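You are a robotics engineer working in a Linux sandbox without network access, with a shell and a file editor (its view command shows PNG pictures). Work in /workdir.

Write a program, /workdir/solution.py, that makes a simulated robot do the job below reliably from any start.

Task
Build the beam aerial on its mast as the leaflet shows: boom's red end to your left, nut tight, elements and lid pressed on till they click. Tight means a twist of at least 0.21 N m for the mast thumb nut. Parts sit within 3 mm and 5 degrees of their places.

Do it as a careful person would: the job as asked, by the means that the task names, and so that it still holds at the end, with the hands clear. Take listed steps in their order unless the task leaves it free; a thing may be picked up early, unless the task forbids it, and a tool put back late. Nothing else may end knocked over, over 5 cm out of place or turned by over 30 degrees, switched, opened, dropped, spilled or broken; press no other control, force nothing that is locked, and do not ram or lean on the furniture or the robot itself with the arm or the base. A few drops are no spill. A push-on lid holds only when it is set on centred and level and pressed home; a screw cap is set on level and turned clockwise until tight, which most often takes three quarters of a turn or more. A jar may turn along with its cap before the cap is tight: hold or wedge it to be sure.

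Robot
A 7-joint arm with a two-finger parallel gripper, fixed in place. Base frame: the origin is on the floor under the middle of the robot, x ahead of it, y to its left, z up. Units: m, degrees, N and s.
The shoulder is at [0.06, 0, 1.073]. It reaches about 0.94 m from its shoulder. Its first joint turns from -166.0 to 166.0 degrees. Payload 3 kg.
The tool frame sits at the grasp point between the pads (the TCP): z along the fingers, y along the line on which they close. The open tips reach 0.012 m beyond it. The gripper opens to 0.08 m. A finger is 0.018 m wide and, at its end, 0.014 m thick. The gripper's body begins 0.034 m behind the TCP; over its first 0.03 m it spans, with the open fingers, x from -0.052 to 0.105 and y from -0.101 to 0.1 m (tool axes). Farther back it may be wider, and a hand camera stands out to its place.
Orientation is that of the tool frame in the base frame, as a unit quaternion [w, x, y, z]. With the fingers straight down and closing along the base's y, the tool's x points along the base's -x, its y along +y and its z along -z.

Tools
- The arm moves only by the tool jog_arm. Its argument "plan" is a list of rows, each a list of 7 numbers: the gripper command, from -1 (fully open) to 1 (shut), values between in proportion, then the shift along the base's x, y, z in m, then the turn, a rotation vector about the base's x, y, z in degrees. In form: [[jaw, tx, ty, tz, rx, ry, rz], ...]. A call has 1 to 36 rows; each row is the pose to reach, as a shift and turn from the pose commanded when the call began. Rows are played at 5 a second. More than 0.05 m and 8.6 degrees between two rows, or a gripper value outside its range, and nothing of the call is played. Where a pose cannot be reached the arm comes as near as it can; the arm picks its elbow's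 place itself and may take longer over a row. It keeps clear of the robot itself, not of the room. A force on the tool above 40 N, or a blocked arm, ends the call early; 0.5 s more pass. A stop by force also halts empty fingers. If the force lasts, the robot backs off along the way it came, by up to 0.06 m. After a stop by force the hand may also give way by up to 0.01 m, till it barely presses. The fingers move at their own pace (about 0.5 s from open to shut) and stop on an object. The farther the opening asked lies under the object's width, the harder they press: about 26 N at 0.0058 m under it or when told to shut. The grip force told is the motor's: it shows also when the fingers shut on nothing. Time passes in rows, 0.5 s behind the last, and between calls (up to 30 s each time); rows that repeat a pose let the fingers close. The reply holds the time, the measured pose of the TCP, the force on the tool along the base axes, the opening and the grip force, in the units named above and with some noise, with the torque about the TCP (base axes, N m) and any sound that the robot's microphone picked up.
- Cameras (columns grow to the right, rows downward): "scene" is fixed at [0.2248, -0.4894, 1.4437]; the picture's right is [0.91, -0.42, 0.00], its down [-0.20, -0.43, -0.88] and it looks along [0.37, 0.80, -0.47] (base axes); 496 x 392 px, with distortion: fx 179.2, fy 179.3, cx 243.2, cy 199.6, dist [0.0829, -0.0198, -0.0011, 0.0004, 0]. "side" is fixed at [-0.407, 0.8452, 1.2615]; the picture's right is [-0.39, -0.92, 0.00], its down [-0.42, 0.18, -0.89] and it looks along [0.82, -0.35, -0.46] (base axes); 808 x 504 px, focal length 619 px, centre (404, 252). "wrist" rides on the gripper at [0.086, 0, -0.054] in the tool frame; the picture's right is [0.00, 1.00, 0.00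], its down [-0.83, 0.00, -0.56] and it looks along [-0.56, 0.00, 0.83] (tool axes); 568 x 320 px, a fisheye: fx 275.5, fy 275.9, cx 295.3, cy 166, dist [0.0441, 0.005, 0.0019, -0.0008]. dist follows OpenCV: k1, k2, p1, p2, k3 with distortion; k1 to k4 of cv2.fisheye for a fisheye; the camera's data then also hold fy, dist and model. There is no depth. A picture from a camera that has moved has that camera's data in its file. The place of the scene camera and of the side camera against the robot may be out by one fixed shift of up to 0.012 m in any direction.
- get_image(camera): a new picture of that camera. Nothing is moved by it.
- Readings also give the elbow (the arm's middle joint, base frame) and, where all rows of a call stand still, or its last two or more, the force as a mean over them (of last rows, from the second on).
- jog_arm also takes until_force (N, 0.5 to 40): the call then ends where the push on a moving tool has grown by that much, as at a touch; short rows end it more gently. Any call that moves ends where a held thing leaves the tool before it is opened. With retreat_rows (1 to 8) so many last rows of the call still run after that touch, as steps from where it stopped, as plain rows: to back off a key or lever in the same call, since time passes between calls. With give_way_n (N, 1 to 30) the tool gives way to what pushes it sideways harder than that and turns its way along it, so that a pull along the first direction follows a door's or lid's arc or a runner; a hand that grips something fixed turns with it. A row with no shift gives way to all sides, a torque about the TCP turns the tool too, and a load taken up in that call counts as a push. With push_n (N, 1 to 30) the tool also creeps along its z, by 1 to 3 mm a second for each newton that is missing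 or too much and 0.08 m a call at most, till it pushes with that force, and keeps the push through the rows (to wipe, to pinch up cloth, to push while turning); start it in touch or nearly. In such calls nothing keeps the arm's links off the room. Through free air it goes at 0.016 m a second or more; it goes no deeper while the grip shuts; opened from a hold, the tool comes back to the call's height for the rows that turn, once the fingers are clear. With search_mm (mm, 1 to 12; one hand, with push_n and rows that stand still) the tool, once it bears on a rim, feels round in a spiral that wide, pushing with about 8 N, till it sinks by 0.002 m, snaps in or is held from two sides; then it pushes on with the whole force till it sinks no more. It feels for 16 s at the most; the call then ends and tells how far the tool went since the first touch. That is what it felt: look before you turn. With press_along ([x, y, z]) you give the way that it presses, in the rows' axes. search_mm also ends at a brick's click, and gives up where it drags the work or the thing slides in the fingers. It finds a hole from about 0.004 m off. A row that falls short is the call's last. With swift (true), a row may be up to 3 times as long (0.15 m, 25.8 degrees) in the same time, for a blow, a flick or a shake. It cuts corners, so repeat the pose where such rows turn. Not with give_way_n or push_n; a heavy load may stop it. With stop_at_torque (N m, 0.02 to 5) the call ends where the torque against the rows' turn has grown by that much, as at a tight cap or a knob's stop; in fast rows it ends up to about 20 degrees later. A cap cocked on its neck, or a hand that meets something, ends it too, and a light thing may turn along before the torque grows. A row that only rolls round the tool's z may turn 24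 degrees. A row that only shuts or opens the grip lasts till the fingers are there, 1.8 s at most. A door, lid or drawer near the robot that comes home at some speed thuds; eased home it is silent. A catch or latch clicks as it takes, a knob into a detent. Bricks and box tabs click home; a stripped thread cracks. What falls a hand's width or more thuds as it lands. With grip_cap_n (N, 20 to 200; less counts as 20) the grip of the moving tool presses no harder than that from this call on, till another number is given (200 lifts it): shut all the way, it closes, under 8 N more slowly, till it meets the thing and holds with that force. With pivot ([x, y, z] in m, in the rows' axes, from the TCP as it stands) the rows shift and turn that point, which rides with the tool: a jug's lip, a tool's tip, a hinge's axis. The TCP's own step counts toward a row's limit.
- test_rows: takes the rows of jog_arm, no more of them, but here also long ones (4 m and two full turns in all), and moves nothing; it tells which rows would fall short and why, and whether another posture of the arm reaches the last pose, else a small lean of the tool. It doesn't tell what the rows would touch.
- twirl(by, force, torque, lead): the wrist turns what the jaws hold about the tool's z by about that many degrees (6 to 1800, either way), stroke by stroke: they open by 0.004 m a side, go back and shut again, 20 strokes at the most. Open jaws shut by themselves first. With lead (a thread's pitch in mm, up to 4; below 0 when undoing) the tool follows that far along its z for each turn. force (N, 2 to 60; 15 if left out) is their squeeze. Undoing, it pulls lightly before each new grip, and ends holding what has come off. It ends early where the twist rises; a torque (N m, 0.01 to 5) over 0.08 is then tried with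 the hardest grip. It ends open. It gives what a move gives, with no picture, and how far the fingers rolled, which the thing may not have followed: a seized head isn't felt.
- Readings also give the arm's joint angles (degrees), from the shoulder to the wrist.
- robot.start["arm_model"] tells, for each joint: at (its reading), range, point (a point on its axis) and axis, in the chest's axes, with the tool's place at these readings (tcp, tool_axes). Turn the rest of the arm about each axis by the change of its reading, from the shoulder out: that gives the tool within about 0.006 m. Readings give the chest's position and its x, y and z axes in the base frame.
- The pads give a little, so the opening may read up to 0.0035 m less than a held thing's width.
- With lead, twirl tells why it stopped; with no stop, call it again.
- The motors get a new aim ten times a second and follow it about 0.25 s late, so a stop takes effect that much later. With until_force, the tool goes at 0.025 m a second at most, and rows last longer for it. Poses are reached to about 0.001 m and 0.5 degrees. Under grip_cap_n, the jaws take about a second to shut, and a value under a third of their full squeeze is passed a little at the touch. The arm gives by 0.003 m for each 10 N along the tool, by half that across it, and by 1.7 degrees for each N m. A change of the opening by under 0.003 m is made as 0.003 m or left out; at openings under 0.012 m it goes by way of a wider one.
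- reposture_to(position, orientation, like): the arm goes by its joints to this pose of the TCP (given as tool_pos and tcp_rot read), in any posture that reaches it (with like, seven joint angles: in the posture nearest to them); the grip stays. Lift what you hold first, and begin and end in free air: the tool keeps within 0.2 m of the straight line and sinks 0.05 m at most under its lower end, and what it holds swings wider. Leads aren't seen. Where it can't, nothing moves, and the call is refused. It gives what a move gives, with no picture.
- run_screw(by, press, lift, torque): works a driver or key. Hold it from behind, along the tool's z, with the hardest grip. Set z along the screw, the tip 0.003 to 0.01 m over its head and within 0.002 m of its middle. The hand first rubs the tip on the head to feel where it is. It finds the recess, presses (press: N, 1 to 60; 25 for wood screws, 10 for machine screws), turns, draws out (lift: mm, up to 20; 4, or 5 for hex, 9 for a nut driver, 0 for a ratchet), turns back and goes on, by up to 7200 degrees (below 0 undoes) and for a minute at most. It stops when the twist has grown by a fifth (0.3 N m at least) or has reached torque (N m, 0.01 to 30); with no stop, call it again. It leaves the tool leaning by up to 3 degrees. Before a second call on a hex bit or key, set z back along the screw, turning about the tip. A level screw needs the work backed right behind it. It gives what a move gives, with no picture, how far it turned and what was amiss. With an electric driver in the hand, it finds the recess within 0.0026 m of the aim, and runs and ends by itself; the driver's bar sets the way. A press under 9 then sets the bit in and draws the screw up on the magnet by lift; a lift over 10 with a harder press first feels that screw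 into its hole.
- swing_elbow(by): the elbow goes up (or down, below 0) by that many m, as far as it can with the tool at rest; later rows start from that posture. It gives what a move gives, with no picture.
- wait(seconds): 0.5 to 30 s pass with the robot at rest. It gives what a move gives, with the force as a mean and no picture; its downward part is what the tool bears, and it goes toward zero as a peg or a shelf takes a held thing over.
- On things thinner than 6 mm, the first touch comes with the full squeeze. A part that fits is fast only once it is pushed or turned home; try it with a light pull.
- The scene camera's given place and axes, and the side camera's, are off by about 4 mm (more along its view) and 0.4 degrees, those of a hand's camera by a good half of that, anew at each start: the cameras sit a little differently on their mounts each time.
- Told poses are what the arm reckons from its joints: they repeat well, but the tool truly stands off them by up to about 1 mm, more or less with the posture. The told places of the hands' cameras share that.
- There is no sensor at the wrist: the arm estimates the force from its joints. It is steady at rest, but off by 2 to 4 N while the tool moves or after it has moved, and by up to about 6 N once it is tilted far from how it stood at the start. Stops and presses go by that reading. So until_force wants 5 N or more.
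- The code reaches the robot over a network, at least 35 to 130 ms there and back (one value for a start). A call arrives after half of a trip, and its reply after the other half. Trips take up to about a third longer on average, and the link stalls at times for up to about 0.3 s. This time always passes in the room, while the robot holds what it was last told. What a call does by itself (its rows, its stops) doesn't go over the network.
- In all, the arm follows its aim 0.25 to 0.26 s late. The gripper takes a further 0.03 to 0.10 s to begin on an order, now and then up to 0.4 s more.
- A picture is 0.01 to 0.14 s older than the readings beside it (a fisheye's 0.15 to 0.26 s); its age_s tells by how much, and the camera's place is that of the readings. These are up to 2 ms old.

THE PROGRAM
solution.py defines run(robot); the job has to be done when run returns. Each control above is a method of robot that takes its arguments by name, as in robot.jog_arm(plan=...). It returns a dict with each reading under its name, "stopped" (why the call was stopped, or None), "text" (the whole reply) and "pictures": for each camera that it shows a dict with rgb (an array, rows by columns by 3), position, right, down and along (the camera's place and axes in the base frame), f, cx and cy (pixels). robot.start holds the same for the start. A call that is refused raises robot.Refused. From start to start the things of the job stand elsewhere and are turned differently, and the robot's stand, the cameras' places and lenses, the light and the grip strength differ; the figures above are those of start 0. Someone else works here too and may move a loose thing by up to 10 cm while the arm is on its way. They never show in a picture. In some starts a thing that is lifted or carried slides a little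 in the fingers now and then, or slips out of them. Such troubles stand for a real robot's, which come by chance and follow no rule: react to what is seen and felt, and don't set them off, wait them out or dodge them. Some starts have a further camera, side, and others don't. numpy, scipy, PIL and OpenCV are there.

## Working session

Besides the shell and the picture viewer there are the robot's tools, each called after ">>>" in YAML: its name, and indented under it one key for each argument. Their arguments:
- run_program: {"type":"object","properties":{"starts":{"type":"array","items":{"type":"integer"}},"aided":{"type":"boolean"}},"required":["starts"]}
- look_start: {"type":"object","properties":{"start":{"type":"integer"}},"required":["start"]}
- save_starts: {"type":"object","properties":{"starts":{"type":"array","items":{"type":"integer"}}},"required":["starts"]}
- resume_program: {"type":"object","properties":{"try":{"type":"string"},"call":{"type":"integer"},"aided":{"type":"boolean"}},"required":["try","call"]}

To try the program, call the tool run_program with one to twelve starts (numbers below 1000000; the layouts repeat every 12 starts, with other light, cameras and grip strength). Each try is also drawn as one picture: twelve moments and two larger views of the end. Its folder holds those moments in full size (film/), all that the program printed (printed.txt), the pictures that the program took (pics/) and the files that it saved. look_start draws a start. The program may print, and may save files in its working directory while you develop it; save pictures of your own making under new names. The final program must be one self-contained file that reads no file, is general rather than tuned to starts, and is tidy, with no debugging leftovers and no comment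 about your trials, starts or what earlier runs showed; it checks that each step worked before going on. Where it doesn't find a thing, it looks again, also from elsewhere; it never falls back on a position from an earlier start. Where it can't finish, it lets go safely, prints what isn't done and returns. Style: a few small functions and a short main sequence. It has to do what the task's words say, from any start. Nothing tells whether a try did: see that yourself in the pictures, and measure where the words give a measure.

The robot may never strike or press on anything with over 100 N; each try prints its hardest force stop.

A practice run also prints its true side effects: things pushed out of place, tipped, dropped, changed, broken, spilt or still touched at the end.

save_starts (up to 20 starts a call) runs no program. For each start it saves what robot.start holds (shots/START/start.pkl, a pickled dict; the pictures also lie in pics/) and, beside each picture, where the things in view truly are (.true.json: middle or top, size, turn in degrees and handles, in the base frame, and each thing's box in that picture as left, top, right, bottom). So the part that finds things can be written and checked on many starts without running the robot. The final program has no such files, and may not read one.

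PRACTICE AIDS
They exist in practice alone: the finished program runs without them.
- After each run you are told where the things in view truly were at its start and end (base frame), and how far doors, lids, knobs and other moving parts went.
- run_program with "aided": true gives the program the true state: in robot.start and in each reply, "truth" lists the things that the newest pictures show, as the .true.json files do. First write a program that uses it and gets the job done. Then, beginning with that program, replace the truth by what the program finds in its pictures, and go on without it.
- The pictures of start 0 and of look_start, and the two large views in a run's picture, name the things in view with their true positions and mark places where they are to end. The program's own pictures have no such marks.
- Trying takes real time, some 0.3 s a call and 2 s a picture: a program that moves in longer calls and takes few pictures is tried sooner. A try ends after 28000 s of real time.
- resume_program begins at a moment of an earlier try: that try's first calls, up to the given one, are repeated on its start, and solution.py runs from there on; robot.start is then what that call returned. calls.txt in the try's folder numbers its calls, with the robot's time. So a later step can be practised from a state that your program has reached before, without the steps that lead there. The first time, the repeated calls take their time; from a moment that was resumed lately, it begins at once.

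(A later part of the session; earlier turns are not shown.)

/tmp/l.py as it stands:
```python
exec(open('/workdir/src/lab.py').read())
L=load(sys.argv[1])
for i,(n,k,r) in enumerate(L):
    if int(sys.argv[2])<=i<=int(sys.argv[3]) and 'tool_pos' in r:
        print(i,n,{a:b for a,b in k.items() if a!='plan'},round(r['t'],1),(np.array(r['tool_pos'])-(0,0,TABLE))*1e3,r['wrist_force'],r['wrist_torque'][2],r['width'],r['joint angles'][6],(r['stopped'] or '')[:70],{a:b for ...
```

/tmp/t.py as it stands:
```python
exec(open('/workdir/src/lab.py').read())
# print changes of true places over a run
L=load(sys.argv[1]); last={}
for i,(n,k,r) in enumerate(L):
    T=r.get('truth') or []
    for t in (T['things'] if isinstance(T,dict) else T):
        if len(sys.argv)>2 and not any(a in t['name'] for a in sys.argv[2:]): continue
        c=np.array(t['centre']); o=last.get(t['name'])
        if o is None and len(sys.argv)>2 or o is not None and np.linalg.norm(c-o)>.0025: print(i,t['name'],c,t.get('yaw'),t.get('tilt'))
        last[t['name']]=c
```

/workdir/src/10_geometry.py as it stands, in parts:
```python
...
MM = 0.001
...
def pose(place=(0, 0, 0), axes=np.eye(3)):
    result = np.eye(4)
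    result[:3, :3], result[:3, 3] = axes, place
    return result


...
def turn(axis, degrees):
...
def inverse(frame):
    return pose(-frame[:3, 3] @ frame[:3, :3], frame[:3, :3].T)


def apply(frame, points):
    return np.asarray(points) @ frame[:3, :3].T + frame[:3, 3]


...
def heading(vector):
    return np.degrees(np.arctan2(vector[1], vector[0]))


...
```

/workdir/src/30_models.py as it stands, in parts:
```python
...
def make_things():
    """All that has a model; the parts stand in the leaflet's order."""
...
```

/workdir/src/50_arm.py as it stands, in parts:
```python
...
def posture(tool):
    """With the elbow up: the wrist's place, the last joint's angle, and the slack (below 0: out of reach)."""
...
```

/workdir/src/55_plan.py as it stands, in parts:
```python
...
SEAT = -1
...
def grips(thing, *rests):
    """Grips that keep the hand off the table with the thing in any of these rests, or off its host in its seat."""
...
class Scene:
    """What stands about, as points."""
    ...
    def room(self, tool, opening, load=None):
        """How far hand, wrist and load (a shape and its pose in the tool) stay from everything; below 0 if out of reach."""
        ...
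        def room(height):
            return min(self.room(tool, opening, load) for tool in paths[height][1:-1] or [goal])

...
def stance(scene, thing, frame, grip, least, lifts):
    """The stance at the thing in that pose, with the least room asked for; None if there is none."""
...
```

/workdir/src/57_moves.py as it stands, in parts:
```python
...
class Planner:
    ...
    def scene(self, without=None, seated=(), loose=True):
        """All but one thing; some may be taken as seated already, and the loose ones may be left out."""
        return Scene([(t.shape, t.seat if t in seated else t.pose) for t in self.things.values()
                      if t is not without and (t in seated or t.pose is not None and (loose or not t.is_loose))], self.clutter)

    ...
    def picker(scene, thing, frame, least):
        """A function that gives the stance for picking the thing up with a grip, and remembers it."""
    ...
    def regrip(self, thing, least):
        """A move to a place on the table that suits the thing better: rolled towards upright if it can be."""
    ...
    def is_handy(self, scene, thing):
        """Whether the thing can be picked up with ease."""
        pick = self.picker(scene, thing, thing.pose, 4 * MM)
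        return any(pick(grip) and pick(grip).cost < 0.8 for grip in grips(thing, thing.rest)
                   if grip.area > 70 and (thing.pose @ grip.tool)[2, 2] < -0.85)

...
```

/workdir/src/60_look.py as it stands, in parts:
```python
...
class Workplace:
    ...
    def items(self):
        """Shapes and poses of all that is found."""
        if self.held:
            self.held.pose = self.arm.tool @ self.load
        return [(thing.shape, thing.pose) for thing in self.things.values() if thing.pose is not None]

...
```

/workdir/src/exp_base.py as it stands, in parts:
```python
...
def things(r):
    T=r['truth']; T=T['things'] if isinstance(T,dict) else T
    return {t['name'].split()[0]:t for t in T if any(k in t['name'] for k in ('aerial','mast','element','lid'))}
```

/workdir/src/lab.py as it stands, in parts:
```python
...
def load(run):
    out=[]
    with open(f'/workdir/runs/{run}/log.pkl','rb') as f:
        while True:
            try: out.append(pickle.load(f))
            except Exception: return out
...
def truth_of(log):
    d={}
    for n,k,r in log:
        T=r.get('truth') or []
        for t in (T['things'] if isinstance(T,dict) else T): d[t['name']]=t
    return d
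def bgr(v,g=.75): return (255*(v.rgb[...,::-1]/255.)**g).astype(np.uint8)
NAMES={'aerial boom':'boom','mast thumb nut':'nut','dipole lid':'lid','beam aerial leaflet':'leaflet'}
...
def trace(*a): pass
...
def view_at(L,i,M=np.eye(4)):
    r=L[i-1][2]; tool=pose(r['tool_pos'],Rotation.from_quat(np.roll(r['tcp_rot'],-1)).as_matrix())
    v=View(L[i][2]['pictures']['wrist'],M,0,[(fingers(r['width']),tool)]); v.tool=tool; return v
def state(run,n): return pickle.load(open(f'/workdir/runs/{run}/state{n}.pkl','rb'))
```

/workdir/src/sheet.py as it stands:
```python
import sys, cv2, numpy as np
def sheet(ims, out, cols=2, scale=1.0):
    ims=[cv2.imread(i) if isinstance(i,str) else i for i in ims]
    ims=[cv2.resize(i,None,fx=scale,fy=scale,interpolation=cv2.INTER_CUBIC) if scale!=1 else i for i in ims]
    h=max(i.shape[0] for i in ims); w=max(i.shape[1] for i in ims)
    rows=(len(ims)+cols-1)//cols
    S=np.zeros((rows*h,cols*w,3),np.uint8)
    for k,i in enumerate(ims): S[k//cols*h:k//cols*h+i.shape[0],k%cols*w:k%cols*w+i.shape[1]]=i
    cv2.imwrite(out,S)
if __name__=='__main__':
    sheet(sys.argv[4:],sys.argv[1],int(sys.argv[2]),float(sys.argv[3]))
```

View /workdir/runs/016_start4/film.png

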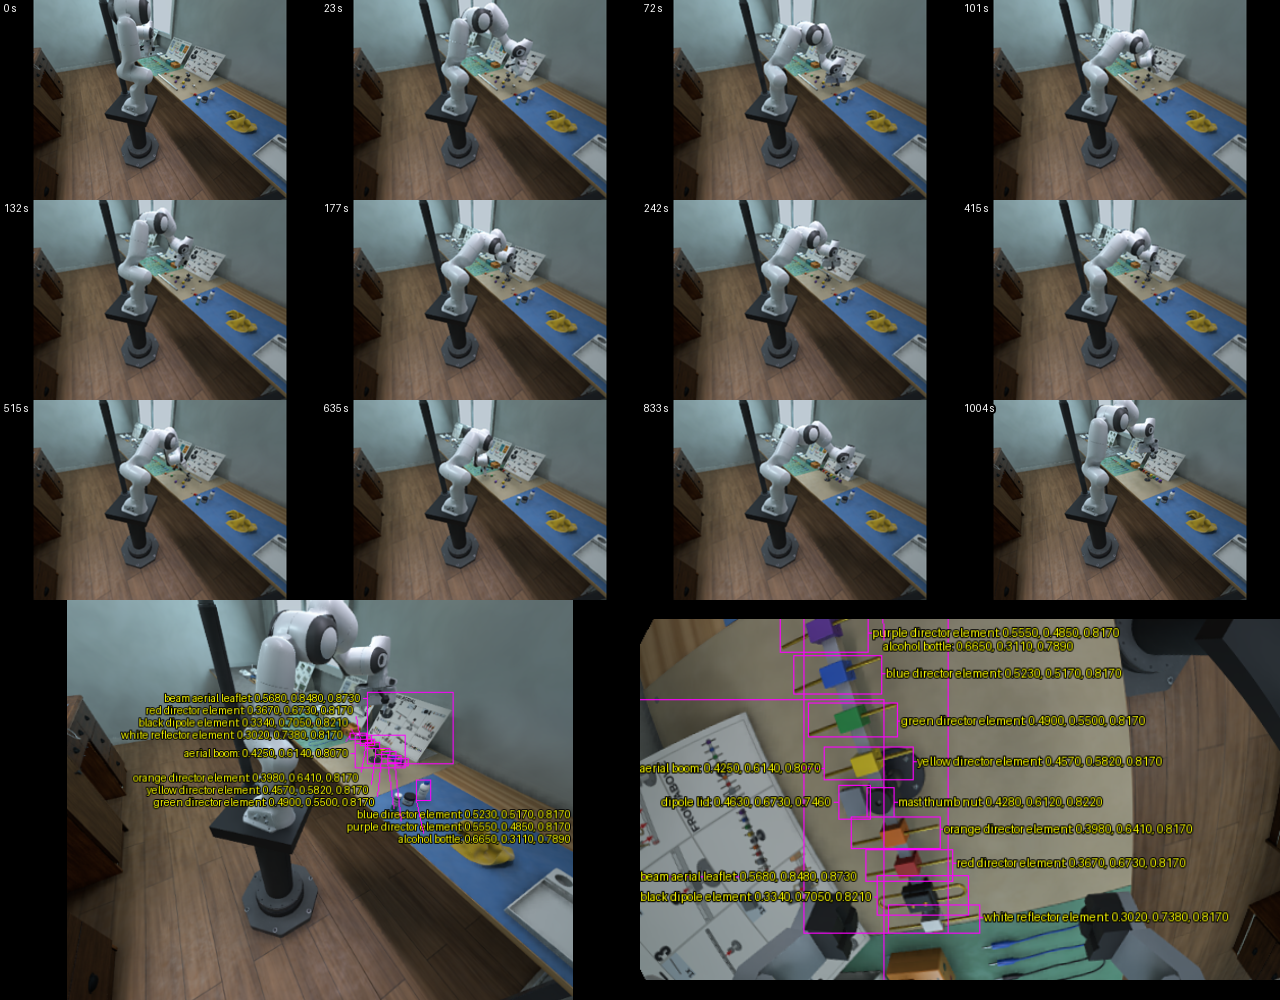

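```bash
cd /workdir && export OMP_NUM_THREADS=1 OPENBLAS_NUM_THREADS=1; cat >> src/lab.py <<'E'
def planner_at(run,n):
    _,bench,clutter,mount,cast,T=state(run,n); things=make_things()
    for k,(a,b) in T.items(): things[k].pose,things[k].is_loose=a,b
    return Planner(things,bench,clutter)
def states(run): return sorted(int(f.split('state')[-1][:-4]) for f in glob.glob(f'/workdir/runs/{run}/state*.pkl'))
E
cat > /tmp/a.py <<'E'
exec(open('/workdir/src/lab.py').read())
for run in sys.argv[1:]:
  for n in states(run):
    P=planner_at(run,n); lid=P.things['lid']; th=P.todo[0]
    if th is lid: after=P.scene(lid)
    else: after=P.scene(seated=[th],loose=False)
    now=P.scene(lid); pk=P.picker(now,lid,lid.pose,.5*MM); pk3=P.picker(now,lid,lid.pose,3*MM)
    t=time.time(); h=P.is_handy(after,lid); m=P.regrip(lid,3*MM)
    print(run,n,th.name,'handy',h,'grips',sum(bool(pk(g)) for g in grips(lid,0,0)),sum(bool(pk3(g)) for g in grips(lid,0,0)),'regrip',m is not None,round(time.time()-t,1),apply(inverse(P.bench),lid.pose[:3,3]),flush=True)
E
python3 /tmp/a.py 016_start4 > /tmp/o4 & python3 /tmp/a.py 016_start8 > /tmp/o8; wait; cat /tmp/o4 /tmp/o8
```

```text
016_start4 24 boom handy False grips 3 3 regrip True 1.4 [-0.124  0.107  0.   ]
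016_start4 42 boom handy False grips 3 3 regrip True 0.9 [-0.124  0.107  0.   ]
016_start4 79 boom handy False grips 0 0 regrip False 0.3 [-0.015  0.066  0.   ]
016_start4 99 nut handy False grips 0 0 regrip False 0.3 [-0.015  0.066  0.   ]
016_start4 119 nut handy False grips 0 0 regrip False 0.3 [-0.015  0.066  0.   ]
016_start4 146 white handy False grips 0 0 regrip False 0.3 [-0.015  0.066  0.   ]
016_start4 164 white handy False grips 0 0 regrip False 0.3 [-0.015  0.066  0.   ]
016_start4 184 black handy False grips 0 0 regrip False 0.3 [-0.015  0.066  0.   ]
016_start4 204 red handy False grips 0 0 regrip False 0.4 [-0.015  0.066  0.   ]
016_start4 222 red handy False grips 0 0 regrip False 0.4 [-0.015  0.066  0.   ]
016_start4 240 red handy False grips 0 0 regrip False 0.4 [-0.015  0.066  0.   ]
016_start4 261 orange handy False grips 0 0 regrip False 0.4 [-0.015  0.066  0.   ]
016_start4 279 orange handy False grips 0 0 regrip False 0.4 [-0.015  0.066  0.   ]
016_start4 297 orange handy False grips 0 0 regrip False 0.4 [-0.015  0.066  0.   ]
016_start4 317 yellow handy False grips 0 0 regrip False 0.4 [-0.015  0.066  0.   ]
016_start4 337 green handy False grips 0 0 regrip False 0.5 [-0.015  0.066  0.   ]
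016_start4 357 blue handy False grips 0 0 regrip False 0.5 [-0.015  0.066  0.   ]
016_start4 377 purple handy False grips 0 0 regrip False 0.5 [-0.015  0.066  0.   ]
016_start4 397 lid handy False grips 0 0 regrip False 0.5 [-0.015  0.066  0.   ]
016_start4 423 lid handy False grips 0 0 regrip False 0.3 [ 0.379 -0.162  0.016]
016_start4 449 lid handy False grips 0 0 regrip False 0.3 [ 0.376 -0.163  0.016]
016_start4 475 lid handy False grips 0 0 regrip False 0.3 [ 0.381 -0.05   0.   ]
016_start4 501 lid handy False grips 0 0 regrip False 0.3 [ 0.379 -0.162  0.016]
016_start8 24 boom handy False grips 0 0 regrip False 0.1 [-0.22   0.067  0.   ]
016_start8 42 boom handy False grips 0 0 regrip False 0.1 [-0.22   0.067  0.   ]
016_start8 62 nut handy False grips 0 0 regrip False 0.1 [-0.22   0.067  0.   ]
016_start8 105 nut handy False grips 0 0 regrip False 0.1 [-0.22   0.067  0.   ]
016_start8 131 white handy False grips 0 0 regrip False 0.1 [-0.22   0.067  0.   ]
016_start8 150 white handy False grips 0 0 regrip False 0.1 [-0.22   0.067  0.   ]
016_start8 169 white handy False grips 0 0 regrip False 0.1 [-0.22   0.067  0.   ]
016_start8 189 black handy False grips 0 0 regrip False 0.1 [-0.22   0.067  0.   ]
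016_start8 209 red handy False grips 0 0 regrip False 0.1 [-0.22   0.067  0.   ]
016_start8 229 red handy False grips 0 0 regrip False 0.1 [-0.22   0.067  0.   ]
016_start8 248 red handy False grips 0 0 regrip False 0.1 [-0.22   0.067  0.   ]
016_start8 268 orange handy False grips 0 0 regrip False 0.1 [-0.22   0.067  0.   ]
016_start8 286 orange handy False grips 0 0 regrip False 0.1 [-0.22   0.067  0.   ]
016_start8 321 orange handy False grips 0 0 regrip False 0.1 [-0.22   0.067  0.   ]
016_start8 340 orange handy False grips 0 0 regrip False 0.1 [-0.22   0.067  0.   ]
016_start8 358 orange handy False grips 0 0 regrip False 0.1 [-0.22   0.067  0.   ]
016_start8 378 yellow handy False grips 0 0 regrip False 0.1 [-0.22   0.067  0.   ]
016_start8 407 green handy False grips 0 0 regrip False 0.1 [-0.22   0.067  0.   ]
016_start8 427 blue handy False grips 0 0 regrip False 0.1 [-0.22   0.067  0.   ]
016_start8 463 blue handy False grips 0 0 regrip False 0.1 [-0.22   0.067  0.   ]
016_start8 481 blue handy False grips 0 0 regrip False 0.1 [-0.22   0.067  0.   ]
016_start8 501 purple handy False grips 0 0 regrip False 0.1 [-0.22   0.067  0.   ]
016_start8 519 purple handy False grips 0 0 regrip False 0.1 [-0.22   0.067  0.   ]
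016_start8 539 lid handy False grips 0 0 regrip False 0.1 [-0.22   0.067  0.   ]
016_start8 565 lid handy False grips 0 0 regrip False 0.1 [-0.22   0.067  0.   ]
016_start8 591 lid handy False grips 0 0 regrip False 0.1 [-0.22   0.067  0.   ]
016_start8 617 lid handy False grips 0 0 regrip False 0.1 [-0.22   0.067  0.   ]
016_start8 643 lid handy False grips 0 0 regrip False 0.1 [-0.22   0.067  0.   ]
```

```bash
cd /workdir && export OMP_NUM_THREADS=1 OPENBLAS_NUM_THREADS=1; cat > /tmp/b.py <<'E'
exec(open('/workdir/src/lab.py').read())
import matplotlib; 
E
python3 -c "import matplotlib" ; cat > /tmp/why.py <<'E'
exec(open('/workdir/src/lab.py').read())
run,n,name=sys.argv[1],int(sys.argv[2]),sys.argv[3]
P=planner_at(run,n); th=P.things[name]; sc=P.scene(th)
clean=Scene([(t.shape,t.pose) for t in P.things.values() if t is not th and t.pose is not None],np.empty((0,3)))
for g in grips(th,th.rest):
    tool=th.pose@g.tool; sl=posture(tool)[2]
    if sl>-0.3: print('w%.0f a%d'%(g.width*1e3,g.area),'z',tool[:3,2],'x',tool[:3,0],'slack %.2f'%sl,'room %.1f clean %.1f'%(sc.room(tool,g.width+3.6*MM)*1e3,clean.room(tool,g.width+3.6*MM)*1e3),stance(sc,th,th.pose,g,.5*MM,True) is not None)
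im=np.full((700,1100,3),255,np.uint8)
def px(p): q=apply(inverse(P.bench),p); return np.c_[550+q[:,0]*1000,350-q[:,1]*1000].astype(int),q[:,2]
q,z=px(P.clutter)
for a,b in sorted(zip(map(tuple,q),z),key=lambda t:t[1]): cv2.circle(im,tuple(map(int,a)),3,(0,int(200-b*1600),255),-1)
for t in P.things.values():
    if t.pose is not None:
        for a in px(apply(t.pose,t.shape.skin))[0]: cv2.circle(im,tuple(map(int,a)),1,(255,0,0) if t is th else (90,90,90),-1)
cv2.imwrite('/tmp/why.png',im)
E
python3 /tmp/why.py 016_start8 24 lid
```

```text
w32 a120 z [ 0.466  0.18  -0.866] x [-0.808 -0.312 -0.5  ] slack -0.21 room -1000.0 clean -1000.0 False
w32 a120 z [ 0.466  0.18  -0.866] x [0.808 0.312 0.5  ] slack -0.21 room -1000.0 clean -1000.0 False
w32 a113 z [ 0.535  0.207 -0.819] x [0.764 0.295 0.574] slack -0.04 room -1000.0 clean -1000.0 False
w32 a108 z [ 0.6    0.232 -0.766] x [0.715 0.276 0.643] slack 0.07 room 9.3 clean 9.3 False
w32 a107 z [ 0.66   0.255 -0.707] x [0.66  0.255 0.707] slack 0.25 room -8.0 clean -8.0 False
w32 a106 z [ 0.715  0.276 -0.643] x [0.6   0.232 0.766] slack 0.09 room -24.5 clean -24.5 FalseTraceback (most recent call last):
  File "<string>", line 1, in <module>
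    import matplotlib
ModuleNotFoundError: No module named 'matplotlib'
```

View /tmp/why.png

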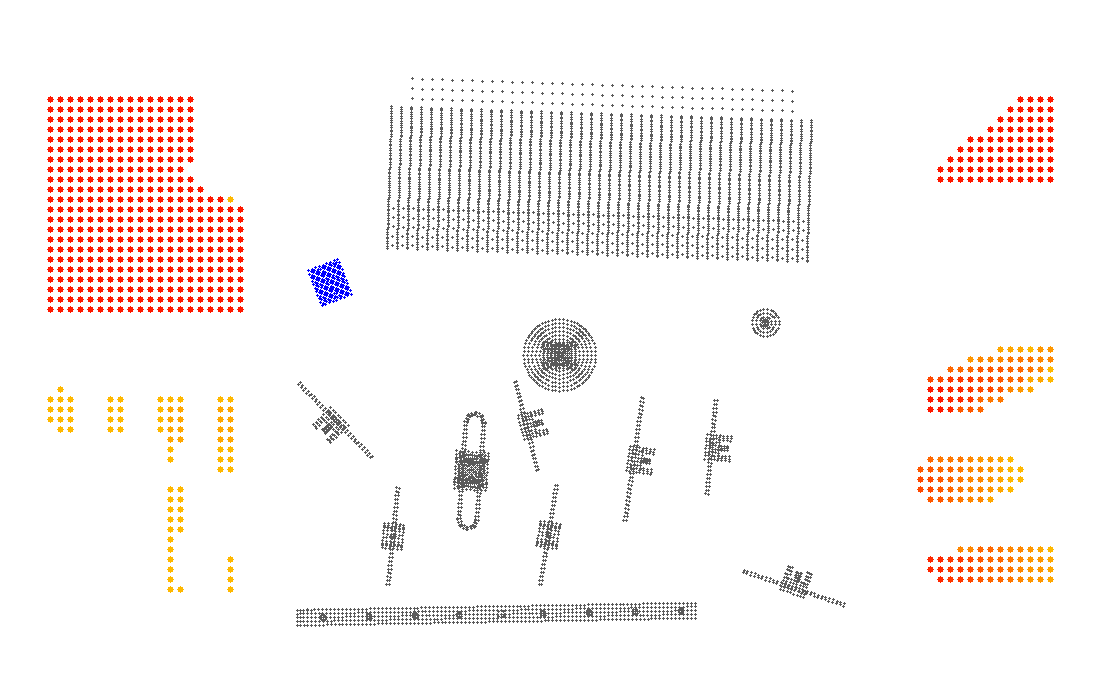

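```bash
cd /workdir && export OMP_NUM_THREADS=1 OPENBLAS_NUM_THREADS=1; cat > /tmp/sl.py <<'E'
exec(open('/workdir/src/lab.py').read())
for run in sys.argv[1:]:
    try: tr=open(f'/workdir/runs/{run}/trace.txt').read().split('\n')
    except Exception: continue
    tl=[(i,l) for i,l in enumerate(tr) if 'TROUBLE' in l and 'cannot get' not in l]
    if not tl: continue
    L=load(run); B=inverse(state(run,states(run)[0])[1])
    for i,l in tl:
        n=int(l.split()[0]); mv=[x for x in tr[:i] if ' move ' in x][-1]; m=int(mv.split()[0]); name=mv.split()[3]
        key=[k for k,v in NAMES.items() if v==name]; key=key[0] if key else name+' '
        print(run,l,'|',mv[:60])
        last=None
        for j in range(m,min(n+6,len(L))):
            T=L[j][2].get('truth') or []
            for t in (T['things'] if isinstance(T,dict) else T):
                if t['name'].startswith(key) and 'test' not in t['name']:
                    c=apply(B,np.array(t['centre']))*1e3
                    if last is None or np.linalg.norm(c-last)>3: print('    ',j,L[j][0],len(L[j][1].get('plan',[])),round(L[j][2].get('t',0),1),c.round(),t['yaw'],t['tilt'],'tool',(apply(B,np.array(L[j][2].get('tool_pos',(0,0,0))))*1e3).round()); last=c
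E
python3 /tmp/sl.py 016_start{0,3,4,5,7,8} 015_start{0,3,4,5}
```

```text
016_start0 220 555 TROUBLE the part slipped out of the fingers | 210 539 move orange rest 1 lean 55 -35 w25 a59 open 39 39 co
     210 jog_arm 3 538.9 [-230. -156.   10.] -179.0 90 tool [-80. -12. 135.]
     219 jog_arm 4 552.9 [-229. -156.   55.] -64.0 90 tool [-237. -164.   71.]
     220 jog_arm 24 554.9 [-244. -192.   12.] 166.0 180 tool [-214. -176.   83.]
016_start0 309 689 TROUBLE the part slipped out of the fingers | 300 674 move orange MOUNT 0 lean -5 -5 w20 a189 open 34 23 c
     300 get_image 0 0 [-151. -252.   13.] -16.0 0 tool [ 200. -780. -740.]
     309 jog_arm 4 689.2 [-171. -294.   11.] -135.0 94 tool [-151. -254.   70.]
016_start3 193 466 TROUBLE the part slipped out of the fingers | 182 443 move green rest 0 lean 20 20 w20 a249 open 34 34 cos
     182 jog_arm 3 442.9 [-162.  -83.   13.] -25.0 0 tool [-128.    8.  134.]
     192 jog_arm 4 460.5 [-162.  -83.   58.] -26.0 0 tool [-162.  -85.   61.]
     193 jog_arm 24 465.9 [-187.  -82.   12.] 36.0 101 tool [-124. -127.   95.]
016_start3 463 883 TROUBLE the green part did not go onto its seat | 426 819 move green MOUNT 0 lean 0 0 w20 a198 open 34 34 cost
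     426 get_image 0 0 [-256. -239.   13.] 166.0 0 tool [  20. -780. -740.]
     435 jog_arm 4 833.8 [-256. -239.   57.] 166.0 0 tool [-256. -239.   70.]
     436 jog_arm 19 838.2 [ 92.   3. 122.] 135.0 0 tool [ 92.   3. 135.]
     439 jog_arm 5 841.0 [92.  3. 90.] 135.0 0 tool [ 92.   3. 103.]
     443 jog_arm 7 844.6 [92.  4. 87.] 135.0 0 tool [ 92.   5. 100.]
     444 jog_arm 5 851.6 [95.  4. 84.] 135.0 1 tool [94.  3. 97.]
     445 jog_arm 3 852.8 [95.  4. 92.] 135.0 1 tool [ 95.   3. 105.]
     448 jog_arm 2 854.9 [92.  4. 90.] 135.0 0 tool [ 92.   5. 102.]
     452 jog_arm 7 858.6 [93.  5. 87.] 136.0 0 tool [ 93.   5. 100.]
     453 jog_arm 5 868.1 [95.  4. 84.] 135.0 1 tool [95.  3. 97.]
     454 jog_arm 3 869.3 [95.  5. 91.] 135.0 1 tool [ 94.   5. 104.]
     461 jog_arm 7 875.0 [92.  6. 88.] 136.0 1 tool [ 92.   6. 101.]
     462 jog_arm 5 882.1 [95.  4. 85.] 135.0 2 tool [94.  3. 97.]
     463 jog_arm 3 883.2 [95.  4. 90.] 135.0 2 tool [ 94.   3. 103.]
     464 jog_arm 10 885.8 [ 95.   4. 136.] 135.0 2 tool [ 94.   3. 149.]
     465 jog_arm 19 890.2 [-256. -238.   55.] 166.0 1 tool [-256. -238.   70.]
     466 jog_arm 3 891.3 [-256. -239.   34.] 166.0 1 tool [-256. -239.   48.]
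     467 jog_arm 7 893.4 [-256. -238.   13.] 167.0 1 tool [-256. -238.   27.]
016_start4 52 101 TROUBLE the part slipped out of the fingers | 42 81 move lid rest 0 lean 25 25 w38 a129 open 52 52 cost 1.
     42 get_image 0 0 [-122.  107.    6.] -106.0 0 tool [ 120. -740. -740.]
     51 jog_arm 4 98.2 [-122.  107.   51.] -106.0 0 tool [-121.  104.   61.]
     52 jog_arm 22 100.8 [-14.  66.   6.] -137.0 0 tool [21. 51. 96.]
016_start5 288 634 TROUBLE the part slipped out of the fingers | 278 621 move orange MOUNT 0 lean 0 0 w20 a198 open 34 23 cos
     278 jog_arm 3 620.8 [-209. -177.   13.] -168.0 0 tool [-88.  -5. 134.]
     287 jog_arm 4 633.3 [-203. -168.   26.] -166.0 33 tool [-209. -177.   70.]
     288 jog_arm 14 634.0 [-191. -146.   10.] 12.0 90 tool [-209. -177.   74.]
016_start5 409 822 TROUBLE the green part did not go onto its seat | 390 791 move green MOUNT 0 lean 0 0 w20 a198 open 34 34 cost
     390 jog_arm 3 790.9 [-136. -123.   13.] -47.0 0 tool [ 40.   4. 134.]
     399 jog_arm 4 803.0 [-135. -123.   58.] -48.0 1 tool [-135. -122.   70.]
     400 jog_arm 14 806.5 [ 85.   5. 115.] -43.0 4 tool [ 85.   6. 134.]
     403 jog_arm 5 809.4 [86.  4. 83.] -43.0 3 tool [ 86.   6. 103.]
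     408 jog_arm 5 820.8 [85.  5. 77.] -44.0 0 tool [86.  7. 96.]
     411 jog_arm 14 827.1 [-136. -123.   51.] -47.0 1 tool [-136. -121.   70.]
     412 jog_arm 3 828.3 [-135. -124.   32.] -47.0 1 tool [-136. -123.   51.]
     413 jog_arm 7 830.4 [-136. -123.   13.] -47.0 0 tool [-136. -121.   32.]
016_start7 382 819 TROUBLE the lid part is not where it was | 379 812 move lid MOUNT 0 lean 0 0 w38 a180 open 52 52 cost 0
     379 jog_arm 3 812.1 [-270. -142.    6.] 180.0 0 tool [180. -25. 133.]
016_start8 75 139 TROUBLE the nut part has shifted in the fingers | 62 118 move nut MOUNT 0 lean 0 0 w27 a88 open 41 41 cost 0.0
     62 jog_arm 4 117.8 [270. -17.   7.] 46.0 0 tool [-22. -12. 112.]
     72 jog_arm 4 132.8 [270. -18.  52.] 46.0 0 tool [270. -17.  60.]
     73 jog_arm 23 138.3 [ 11.  -7. 126.] 166.0 0 tool [ 10.  -6. 135.]
     76 jog_arm 10 141.9 [ 11.  -7. 171.] 166.0 0 tool [ 10.  -6. 180.]
     77 jog_arm 23 147.3 [269. -17.  53.] 46.0 0 tool [270. -16.  61.]
     78 jog_arm 3 148.4 [268. -17.  31.] 46.0 0 tool [269. -16.  40.]
     79 jog_arm 7 150.7 [269. -17.   7.] 46.0 1 tool [270. -16.  16.]
016_start8 295 649 TROUBLE the part slipped out of the fingers | 286 634 move orange rest 1 lean 20 20 w25 a184 open 39 39 co
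     286 get_image 0 0 [-219.  -75.   10.] -46.0 90 tool [ 240. -740. -740.]
     295 jog_arm 4 648.7 [-233.  -82.   10.] -50.0 90 tool [-222.  -78.   66.]
016_start8 437 866 TROUBLE the part slipped out of the fingers | 427 852 move blue rest 1 lean -5 -5 w24 a71 open 38 38 cost 
     427 jog_arm 3 851.9 [168. -98.  10.] 85.0 90 tool [ 98.  -3. 133.]
     436 jog_arm 4 864.0 [168. -98.  56.] -79.0 90 tool [ 167. -102.   60.]
     437 jog_arm 10 865.7 [ 116. -190.   11.] 119.0 93 tool [ 152. -128.   64.]
015_start0 104 196 TROUBLE the white part has been moved | 101 189 move nut MOUNT 0 lean 0 0 w27 a88 open 41 41 cost 0.
     101 jog_arm 3 189.2 [ 239. -105.    7.] -72.0 0 tool [-20.  -0. 114.]
015_start3 27 61 TROUBLE the nut part is not where it was | 24 35 move nut rest 0 lean -5 -5 w27 a88 open 41 41 cost 0.3
     24 get_image 0 0 [155.  40.   7.] -88.0 0 tool [  20. -780. -740.]
     25 jog_arm 18 59.8 [76. 52.  7.] -86.0 0 tool [156.  36.  60.]
015_start4 27 63 TROUBLE the white part is not where it was | 24 37 move white rest 1 lean 0 0 w25 a270 open 39 39 cost 0.
     24 get_image 0 0 [148. -43.  10.] 24.0 90 tool [ 120. -740. -740.]
     25 jog_arm 18 61.7 [95.  0. 10.] 38.0 90 tool [145. -47.  59.]
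015_start5 52 98 TROUBLE the part slipped out of the fingers | 42 82 move orange rest 1 lean -30 60 w25 a62 open 39 39 cost
     42 get_image 0 0 [-271.  -78.   10.] -81.0 90 tool [ 190. -730. -740.]
     51 jog_arm 4 95.8 [-272.  -78.   55.] 10.0 90 tool [-259.  -88.   67.]
     52 jog_arm 32 98.1 [-189. -131.   10.] -59.0 90 tool [-252. -108.   81.]
```

```bash
cd /workdir && awk '$1>=395 && $1<=464' runs/016_start3/trace.txt | cut -c1-130; echo; awk '$1>=390 && $1<=411' runs/016_start5/trace.txt | cut -c1-130; python3 /tmp/l.py 016_start5 403 410 | cut -c1-330; awk '$1>=62 && $1<=76' runs/016_start8/trace.txt | cut -c1-130;  grep -h "refit boom" runs/016_start3/trace.txt | cut -c1-80
```

```text
396 780 grip green -0.2mm 41.30 [ 0.5 -0.6 -0.5][-0.3  0.1 -0.1]
398 781 refit green 0.69 140.00 [ 0.  -0.8 -0.3][-0.6 -0.   0. ]
402 788 refit green 0.76 159.00 [ 0.2 -0.3  1. ][-0.  -0.2  0.1]
404 791 down green False [-0.3  0.2 -0.2][0. 0. 0.]
408 794 refit green 0.73 196.40 [-0.  -0.   0.1][ 0.6 -0.  -0. ]
408 794 move green rest 1 lean -35 55 w25 a72 open 39 39 cost 0.0 0.0
411 800 refit green 0.79 174.40 [-0.   0.1 -0.8][ 0.1 -0.  -0. ]
414 804 grip green -0.4mm 41.30 [-0.4 -0.7  0.1][-0.2  0.1 -0. ]
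416 805 refit green 0.67 87.00 [ 0.  -1.9 -2. ][-3.3 -0.   0. ]
420 813 refit green 0.68 116.00 [-0.3 -0.2 -0.2][0.1 0.5 0.3]
422 816 down green False [-0.   0.4 -1.1][0. 0. 0.]
426 819 refit green 0.77 174.40 [-0.4  0.1  0. ][0.  0.  0.5]
426 819 move green MOUNT 0 lean 0 0 w20 a198 open 34 34 cost 0.0 1.4
429 827 refit green 0.76 162.80 [0.1 1.1 0. ][-0.  -0.  -0.4]
432 831 grip green -0.6mm 41.60 [-0.   0.5 -0.4][-0.3 -0.1  0. ]
434 832 refit green 0.68 116.80 [ 0.1  0.6 -0. ][ 0.  -0.  -0.1]
438 839 refit green 0.70 118.40 [-0.  -0.2  0.3][-0.1 -0.   0.1]
438 839 refit boom 0.58 244.00 [-0.1  0.   0. ][-0. -0.  0.]
441 842 refit green 0.71 115.80 [ 0.  -0.3 -0.1][ 0.  -0.   0.1]
441 842 refit boom 0.60 213.20 [0.2 0.1 0. ][ 0. -0.  0.]
443 845 touch green 10.5mm
444 852 search green 8.2mm [ 0.6 -2.3 -2.2] None  it sank and bears again, or is h
447 854 refit green 0.72 116.80 [-0.1 -0.3  0.1][-0.1 -0.  -0. ]
447 854 refit boom 0.64 218.80 [-0.1 -0.2  0. ][-0. -0. -0.]
450 856 refit green 0.70 119.80 [0.3 0.  0.4][-0.1  0.1 -0. ]
450 856 refit boom 0.57 210.20 [0.7 0.4 0. ][ 0.  -0.   0.1]
452 859 touch green 11.0mm
453 868 search green 8.6mm [ 0.4 -2.  -2.1] None  it sank and bears again, or is h
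456 870 refit green 0.76 128.80 [ 0.1 -0.5  0.2][-0.5 -0.  -0. ]
456 870 refit boom 0.59 211.80 [-0.  -0.1  0. ][-0. -0.  0.]
459 872 refit green 0.76 118.80 [-0.1 -0.1  0.3][-0.2 -0.  -0.1]
459 872 refit boom 0.57 213.60 [0.1 0.3 0. ][-0. -0. -0.]
461 875 touch green 12.3mm
462 882 search green 9.2mm [-0.5 -3.3 -3.1] None  it sank and bears again, or is h
463 883 TROUBLE the green part did not go onto its seat

390 791 move green MOUNT 0 lean 0 0 w20 a198 open 34 34 cost 0.0 1.4
393 796 refit green 0.79 163.80 [-0.4 -0.7  0. ][-0.  0.  1.]
396 800 grip green -0.4mm 25.60 [-0.7 -0.2  0. ][0.2 0.2 0.1]
398 802 refit green 0.66 136.80 [-0.3 -0.6  0. ][ 0. -0. -1.]
402 808 refit green 0.49 127.40 [ 0.3  0.3 -0. ][-0.3  0.1  0.7]
402 808 refit boom 0.39 241.80 [-0.1 -0.1  0. ][-0. -0. -0.]
405 810 refit green 0.48 127.40 [-0.2  0.3  0.1][-0.2 -0.1  0. ]
405 810 refit boom 0.45 217.00 [0.6 0.1 0. ][ 0.  -0.   0.1]
407 813 touch green 13.4mm
408 821 search green 6.7mm [ 0.5  0.5 -1.5] snap  it sank and bears again, or is h
409 822 TROUBLE the green part did not go onto its seat
403 jog_arm {} 809.4 [456.8 586.2 102.5] [-2.5, 0.0, -0.3] -0.07 0.0189 33.8  {"joints allow a turn about the tool's z of": [130.0, -250.0]}
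404 wait {'seconds': 0.5} 810.5 [456.9 586.1 102.7] [-2.3, -0.1, -0.3] -0.06 0.0189 33.8  {}
406 jog_arm {} 811.7 [457.  586.4 102.4] [-1.8, 0.0, 0.0] -0.12 0.0189 33.7  {"joints allow a turn about the tool's z of": [130.0, -250.0]}
407 jog_arm {'until_force': 7} 813.0 [457.  586.4 102.4] [-2.9, -2.5, -1.9] -0.16 0.0189 34.6 stopped in row 3: the force on the tool changed by as much as was aske {"joints allow a turn about the tool's z of": [130.0, -250.0], 'stopped in row 3': "the force on the tool changed by as much as was asked; the commanded pose now lie
408 jog_arm {'push_n': 25, 'search_mm': 4, 'press_along': [0, 0, -1]} 820.8 [457.5 587.   95.7] [-0.3, -1.8, 0.9] -0.02 0.0189 33.6 stopped in row 5: it sank and bears again, or is held from two sides;  {"joints allow a turn about the tool's z of": [130.0, -250.0], 'the tool went since the first touch': [0.0005, 0.0005, -0.0015]
409 jog_arm {'until_force': 15} 822.4 [457.5 587.   95.7] [0.5, -0.6, -1.9] -0.03 0.0189 33.4 stopped in row 4: the force on the tool changed by as much as was aske {"joints allow a turn about the tool's z of": [130.0, -250.0], 'stopped in row 4': "the force on the tool changed by as much as was asked; the commanded pose now lie
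410 jog_arm {'until_force': 15} 823.6 [457.5 587.   95.7] [0.1, -1.6, -1.4] -0.04 0.0189 33.3 stopped in row 3: the force on the tool changed by as much as was aske {"joints allow a turn about the tool's z of": [130.0, -250.0], 'stopped in row 3': "the force on the tool changed by as much as was asked; the commanded pose now lie
62 118 move nut MOUNT 0 lean 0 0 w27 a88 open 41 41 cost 0.0 0.0
66 126 refit nut 0.59 70.60 [ 0.7 -0.3  0. ][ 0.  0. -0.]
69 130 grip nut -1.2mm 40.40 [-0.3  0.9 -0.6][-0.3  0.   0.1]
71 131 refit nut 0.54 57.80 [ 1.2 -0.3  0. ][-0.   0.   0.3]
75 139 refit nut 0.29 51.80 [-0.6  0.4 -0.4][-0.1 -0.   0. ]
75 139 TROUBLE the nut part has shifted in the fingers
63 106 refit boom 0.91 232.40 [-0.  -0.2 -0. ][-0.  -0.  -0.1]
68 111 refit boom 0.81 108.00 [-0.1 -0.7 -0. ][ 0.  -0.   0.1]
72 117 refit boom 0.87 108.00 [-0.2 -0.4 -0.1][ 0.1 -0.1 -0.2]
75 119 refit boom 0.86 108.00 [-0.   0.3 -0.2][-0.1  0.4  0. ]
92 149 refit boom 0.57 241.20 [-0.5  0.5  0. ][-0.   0.  -0.1]
95 152 refit boom 0.63 142.40 [0.3 0.1 0. ][-0. -0. -0.]
154 402 refit boom 0.70 290.40 [-0.   0.7  0. ][0. 0. 0.]
157 404 refit boom 0.69 270.20 [0.1 0.2 0. ][-0.  0. -0.]
174 428 refit boom 0.62 311.00 [-0.2 -0.4  0. ][-0.  0. -0.]
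177 430 refit boom 0.59 228.60 [-0.3  0.2  0. ][-0.  0. -0.]
268 581 refit boom 0.65 307.40 [ 0.1 -0.2  0. ][-0.  0.  0.]
271 584 refit boom 0.61 229.80 [0.1 0.2 0. ][-0.  0.  0.]
324 664 refit boom 0.68 313.20 [ 0.  -0.1  0. ][-0.  0. -0.]
327 666 refit boom 0.63 238.00 [0.7 0.3 0. ][-0. -0.  0.]
381 751 refit boom 0.61 289.60 [-0.3 -0.4  0. ][-0. -0. -0.]
384 754 refit boom 0.64 273.40 [0.3 0.  0. ][-0. -0.  0.]
438 839 refit boom 0.58 244.00 [-0.1  0.   0. ][-0. -0.  0.]
441 842 refit boom 0.60 213.20 [0.2 0.1 0. ][ 0. -0.  0.]
447 854 refit boom 0.64 218.80 [-0.1 -0.2  0. ][-0. -0. -0.]
450 856 refit boom 0.57 210.20 [0.7 0.4 0. ][ 0.  -0.   0.1]
456 870 refit boom 0.59 211.80 [-0.  -0.1  0. ][-0. -0.  0.]
459 872 refit boom 0.57 213.60 [0.1 0.3 0. ][-0. -0. -0.]
505 953 refit boom 0.59 240.60 [-1.  -0.9  0. ][-0. -0. -0.]
508 956 refit boom 0.60 210.80 [0.7 0.8 0. ][-0. -0. -0.]
525 979 refit boom 0.57 181.20 [-1.  -0.5  0. ][-0. -0. -0.]
528 982 refit boom 0.59 152.40 [0.4 0.3 0. ][ 0. -0.  0.]
545 1011 refit boom 0.56 128.00 [-0.1 -0.4  0. ][-0. -0. -0.]
548 1013 refit boom 0.66 96.80 [-0.2  0.3  0. ][-0. -0.  0.]
```

```bash
cd /workdir && export OMP_NUM_THREADS=1 OPENBLAS_NUM_THREADS=1; cat > /tmp/res.py <<'E'
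exec(open('/workdir/src/lab.py').read())
def tr_(r):
    T=r.get('truth') or []; return {t['name']:t for t in (T['things'] if isinstance(T,dict) else T)}
for run in sys.argv[1:]:
    tr=open(f'/workdir/runs/{run}/trace.txt').read().split('\n'); L=load(run); fin=truth_of(L); out=[]
    B=turn('z',-fin['aerial boom']['yaw'])
    for i,l in enumerate(tr):
        w=l.split()
        if len(w)>3 and w[2]=='touch':
            n=int(w[0]); name=w[3]; key=[k for k in fin if NAMES.get(k,k.split()[0] if 'element' in k else None)==name][0]
            t=truth_of(L[:n]).get(key); e=apply(B,np.array(t['centre'])-fin[key]['centre'])*1e3
            r=L[n-1][2]; tool=pose(r['tool_pos'],Rotation.from_quat(np.roll(r['tcp_rot'],-1)).as_matrix())
            out.append(f"{name[:3]} {e[0]:.0f},{e[1]:.0f},{e[2]:.0f} h{heading(-(B@tool)[:3,0]):.0f} t{float(w[4][:-2]):.0f}>{float(tr[i+1].split()[4][:-2]):.0f}")
    print(run,' | '.join(out))
E
python3 /tmp/res.py 016_start{0,3,4,5,7,8} 015_start{1,2}
```

```text
016_start0 boo -1,1,30 h179 t0>-1 | nut 0,0,14 h150 t7>6 | whi -0,-1,12 h-90 t3>1 | bla -1,1,14 h90 t1>-0 | red -1,1,13 h-90 t2>0 | ora -1,-1,13 h90 t1>0 | yel 0,0,13 h89 t1>0 | gre -1,-1,14 h90 t1>-0 | blu -0,-1,14 h89 t1>-0 | pur 0,1,13 h90 t11>1 | lid 0,1,15 h91 t-0>-0
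016_start3 boo 0,0,30 h-180 t0>0 | nut 1,1,14 h151 t7>6 | whi -1,1,12 h90 t10>1 | bla -1,-1,14 h90 t1>0 | red -1,0,13 h90 t1>0 | ora 1,1,13 h90 t2>1 | yel 0,0,12 h90 t10>1 | gre 1,1,13 h90 t10>8 | gre 1,1,13 h90 t11>9 | gre 1,2,12 h91 t12>9 | gre 1,-0,13 h90 t10>1 | blu 0,0,13 h90 t4>0 | pur 1,1,13 h91 t11>1 | lid 0,0,13 h180 t1>-0
016_start4 boo 0,0,30 h-180 t1>1 | nut 1,-1,15 h150 t6>6 | whi 0,0,13 h90 t11>0 | bla -1,1,14 h90 t10>0 | red -1,1,13 h90 t11>1 | ora 0,0,13 h91 t2>1 | yel 0,0,14 h90 t2>0 | gre 1,-0,13 h91 t2>1 | blu 0,0,13 h90 t2>0 | pur 1,1,13 h91 t10>0
016_start5 boo -1,1,30 h179 t0>0 | nut 2,-1,15 h150 t11>6 | whi 0,1,12 h91 t12>1 | bla -1,1,13 h90 t2>0 | red -2,2,13 h90 t10>1 | ora 1,-1,13 h90 t2>0 | yel 1,1,13 h90 t10>1 | gre 1,-1,6 h91 t13>7 | gre 1,-0,13 h91 t7>1 | blu 1,1,13 h91 t2>1 | pur -1,-1,13 h91 t2>1 | lid 0,0,14 h-180 t1>-0
016_start7 boo 0,0,30 h0 t0>-0 | nut -1,-1,15 h30 t6>6 | whi 1,1,13 h90 t10>0 | bla 0,1,14 h90 t1>0 | red 0,0,12 h90 t2>0 | ora 0,0,14 h89 t1>0 | yel 0,-1,13 h90 t2>0 | gre 0,0,13 h90 t6>1 | blu 0,-1,14 h90 t1>0 | pur 0,-1,13 h89 t1>0 | lid 0,0,14 h-0 t1>-0
016_start8 boo -1,0,30 h179 t0>0 | nut 1,-1,15 h150 t6>6 | whi 1,-0,13 h90 t11>1 | bla 0,0,14 h91 t2>0 | red 0,1,13 h90 t2>0 | ora 1,-0,13 h91 t2>1 | yel 1,1,13 h91 t11>9 | yel 1,2,12 h91 t11>1 | gre 1,1,13 h91 t10>1 | blu 1,2,13 h91 t11>1 | pur 0,0,13 h91 t2>0
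015_start1 boo -1,1,30 h180 t0>-0 | nut 1,1,14 h-180 t6>6 | whi 1,1,13 h90 t2>0 | bla -1,-1,14 h90 t2>0 | red 0,1,11 h90 t12>2 | ora 1,-1,13 h91 t2>0 | yel 1,1,13 h90 t2>0 | gre 0,0,14 h90 t2>0 | blu 1,-1,13 h90 t1>-0 | pur 0,0,13 h90 t10>0 | lid 0,0,14 h180 t1>-0
015_start2 boo 0,0,30 h179 t0>0 | nut 1,-0,15 h180 t6>6 | whi -1,1,13 h90 t11>1 | bla -1,1,14 h90 t10>-0 | red -1,0,14 h89 t1>0 | ora -1,1,13 h89 t10>0 | yel 0,1,12 h90 t11>1 | gre 1,1,13 h90 t10>1 | blu -1,-1,13 h90 t1>0 | pur 0,0,12 h90 t10>1 | lid 1,1,14 h179 t1>-0
```

```bash
cd /workdir && export OMP_NUM_THREADS=1 OPENBLAS_NUM_THREADS=1; cat > /tmp/slide.py <<'E'
exec(open('/workdir/src/lab.py').read())
for run in sys.argv[1:]:
    tr=open(f'/workdir/runs/{run}/trace.txt').read().split('\n'); L=load(run); fin=truth_of(L); ff=[]
    for i,l in enumerate(tr):
        w=l.split()
        if len(w)>3 and w[2]=='grip':
            n=int(w[0]); name=w[3]; ff.append(float(w[5])); key=[k for k in fin if NAMES.get(k,k.split()[0] if 'element' in k else None)==name][0]
            ref=None
            for j in range(n,n+12):
                if j>=len(L): break
                r=L[j][2]
                if L[j][0]!='jog_arm': continue
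                if r['width']>L[n][2]['width']+.002 or 'search_mm' in L[j][1]: break
                t=truth_of([L[j]]).get(key)
                if not t: continue
                tool=pose(r['tool_pos'],Rotation.from_quat(np.roll(r['tcp_rot'],-1)).as_matrix()); q=apply(inverse(tool),t['centre'])*1e3
                if ref is None: ref=q
                if 2.2<np.linalg.norm(q-ref)<18: print(run,j,name,(q-ref).round(1),t['tilt'],[x[:45] for x in tr if x.startswith(f'{j+2} ') and name in x]); ref=q
    print(run,'finger force',np.median(ff))
E
python3 /tmp/slide.py 016_start{0,3,4,5,7,8} 015_start{1,2}; cat > /tmp/g.py <<'E'
exec(open('/workdir/src/lab.py').read())
T=make_things()
for n in ('boom','nut','black','red','lid'):
    t=T[n]; k=len(t.rests)
    print(n,{(a,b):(len(G:=grips(t,a,b)),max([g.area for g in G],default=0)) for a in range(k) for b in range(a+1)},len(grips(t,0,SEAT)))
E
python3 /tmp/g.py
```

```text
016_start0 142 white [-1.1  1.6  2.3] 3 ['144 419 refit white 0.73 140.40 [ 0.2 -0.2 -0']
016_start0 finger force 25.85
016_start3 308 orange [-2.   0.7  1.3] 6 []
016_start3 finger force 41.2
016_start4 finger force 23.95
016_start5 93 lid [-0.9 -0.5  2. ] 0 []
016_start5 400 green [-1.   0.4  7.2] 4 ['402 808 refit green 0.49 127.40 [ 0.3  0.3 -0']
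016_start5 finger force 26.0
016_start7 117 lid [ 9.4 -0.8  3.4] 7 []
016_start7 195 red [0.5 0.8 3. ] 0 ['197 509 refit red 0.57 148.40 [ 0.9  0.6 -1.1']
016_start7 finger force 35.0
016_start8 finger force 40.2
015_start1 213 red [-0.1  0.2  2.3] 1 ['215 525 refit red 0.68 141.40 [-1.1 -0.3 -0.5']
015_start1 250 orange [-0.1  0.9  2.1] 0 []
015_start1 finger force 38.0
015_start2 386 purple [-0.5 -0.5  2.5] 0 ['388 810 refit purple 0.65 123.40 [ 0.2  1.1 -']
015_start2 finger force 35.95
boom {(0, 0): (52, np.int64(216)), (1, 0): (0, 0), (1, 1): (52, np.int64(252))} 52
nut {(0, 0): (216, np.int64(96)), (1, 0): (0, 0), (1, 1): (80, np.int64(361)), (2, 0): (0, 0), (2, 1): (0, 0), (2, 2): (216, np.int64(96))} 12
black {(0, 0): (78, np.int64(276)), (1, 0): (2, np.int64(72)), (1, 1): (35, np.int64(141)), (2, 0): (0, 0), (2, 1): (5, np.int64(79)), (2, 2): (80, np.int64(286))} 68
red {(0, 0): (80, np.int64(252)), (1, 0): (4, np.int64(72)), (1, 1): (76, np.int64(270)), (2, 0): (0, 0), (2, 1): (4, np.int64(124)), (2, 2): (80, np.int64(288))} 52
lid {(0, 0): (68, np.int64(180)), (1, 0): (3, np.int64(100)), (1, 1): (88, np.int64(377)), (2, 0): (0, 0), (2, 1): (3, np.int64(100)), (2, 2): (68, np.int64(180)), (3, 0): (3, np.int64(122)), (3, 1): (9, np.int64(358)), (3, 2): (3, np.int64(122)), (3, 3): (92, np.int64(377))} 68
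```

```bash
cd /workdir && export OMP_NUM_THREADS=1 OPENBLAS_NUM_THREADS=1; grep -E " lid" runs/016_start7/trace.txt | cut -c1-120; python3 /tmp/t.py 016_start7 lid; cat > /tmp/v.py <<'E'
exec(open('/workdir/src/lab.py').read())
# v.py out run:call ... : sheet of raw wrist pictures
ims=[]; logs={}
for a in sys.argv[1:]:
    run,i=a.split(':'); L=logs.setdefault(run,None) or load(run); logs[run]=L
    im=bgr(view_at(L,int(i))); cv2.putText(im,a,(5,15),0,.5,(0,255,255)); ims.append(im)
while len(ims)%2: ims.append(0*ims[0])
cv2.imwrite('/tmp/v.png',np.vstack([np.hstack(ims[i:i+2]) for i in range(0,len(ims),2)]))
E
python3 /tmp/v.py 016_start7:382 016_start5:402 016_start8:75 016_start7:120
```

```text
24 38 find lid 0.60 [273.2 749.1 740. ][ -0.   0. 141.]
107 356 move lid rest 0 lean -5 -5 w32 a173 open 46 46 cost 0.7 0.0
110 361 refit lid 0.52 90.40 [ 0.3  0.4 -0. ][-0.  -0.  -0.3]
113 366 grip lid -0.4mm 35.60 [ 0.2 -0.  -0.1][ 0.3  0.1 -0.2]
115 367 refit lid 0.64 78.40 [ 0.7 -0.5  0. ][-0.   0.   0.1]
120 379 refit lid 0.39 78.40 [ 0.3 -0.2  1.1][-4.6  0.  -0.1]
122 383 down lid True [0.8 0.5 5.3][0. 0. 0.]
126 386 refit lid 0.47 90.40 [-1.   0.1  0. ][ 0. -0. -1.]
322 717 neighbour lid 0.37 100.80
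379 812 move lid MOUNT 0 lean 0 0 w38 a180 open 52 52 cost 0.0 0.0
382 819 refit lid 0.14 91.60 [-0.3  1.5  0. ][ 0.  -0.   0.8]
382 819 TROUBLE the lid part is not where it was
408 859 find lid 0.74 [149.1 497.9 740. ][ 0.  -0.  -0.4]
408 859 move lid MOUNT 0 lean 0 0 w38 a180 open 52 52 cost 0.0 0.0
412 870 refit lid 0.40 91.60 [-0.   0.1 -0. ][ 0.  -0.   0.3]
415 875 grip lid -0.4mm 34.80 [-0.5  0.2  0.1][ 0.1 -0.   0.4]
417 876 refit lid 0.65 79.60 [ 0.7 -0.5 -0. ][-0.   0.  -0.2]
421 882 refit lid 0.88 80.60 [-0.   0.  -0.1][-0.1 -0.1  0.1]
424 885 refit lid 0.86 80.60 [-0.1  0.1 -0.1][-0.  -0.1  0. ]
426 888 touch lid 0.6mm
427 896 search lid -0.4mm [-0.2 -0.2 -1. ] snap  it sank and bears again, or is h
0 dipole lid [0.274 0.75  0.746] -39.0 0
116 dipole lid [0.274 0.751 0.791] -39.0 0
117 dipole lid [0.197 0.582 0.852] 104.0 7
118 dipole lid [0.149 0.497 0.787] 180.0 7
121 dipole lid [0.149 0.498 0.766] -180.0 2
122 dipole lid [0.15  0.498 0.747] 180.0 2
418 dipole lid [0.151 0.498 0.792] 180.0 0
419 dipole lid [0.287 0.636 0.88 ] 180.0 1
422 dipole lid [0.288 0.637 0.85 ] 180.0 0
426 dipole lid [0.288 0.636 0.837] 180.0 1
```

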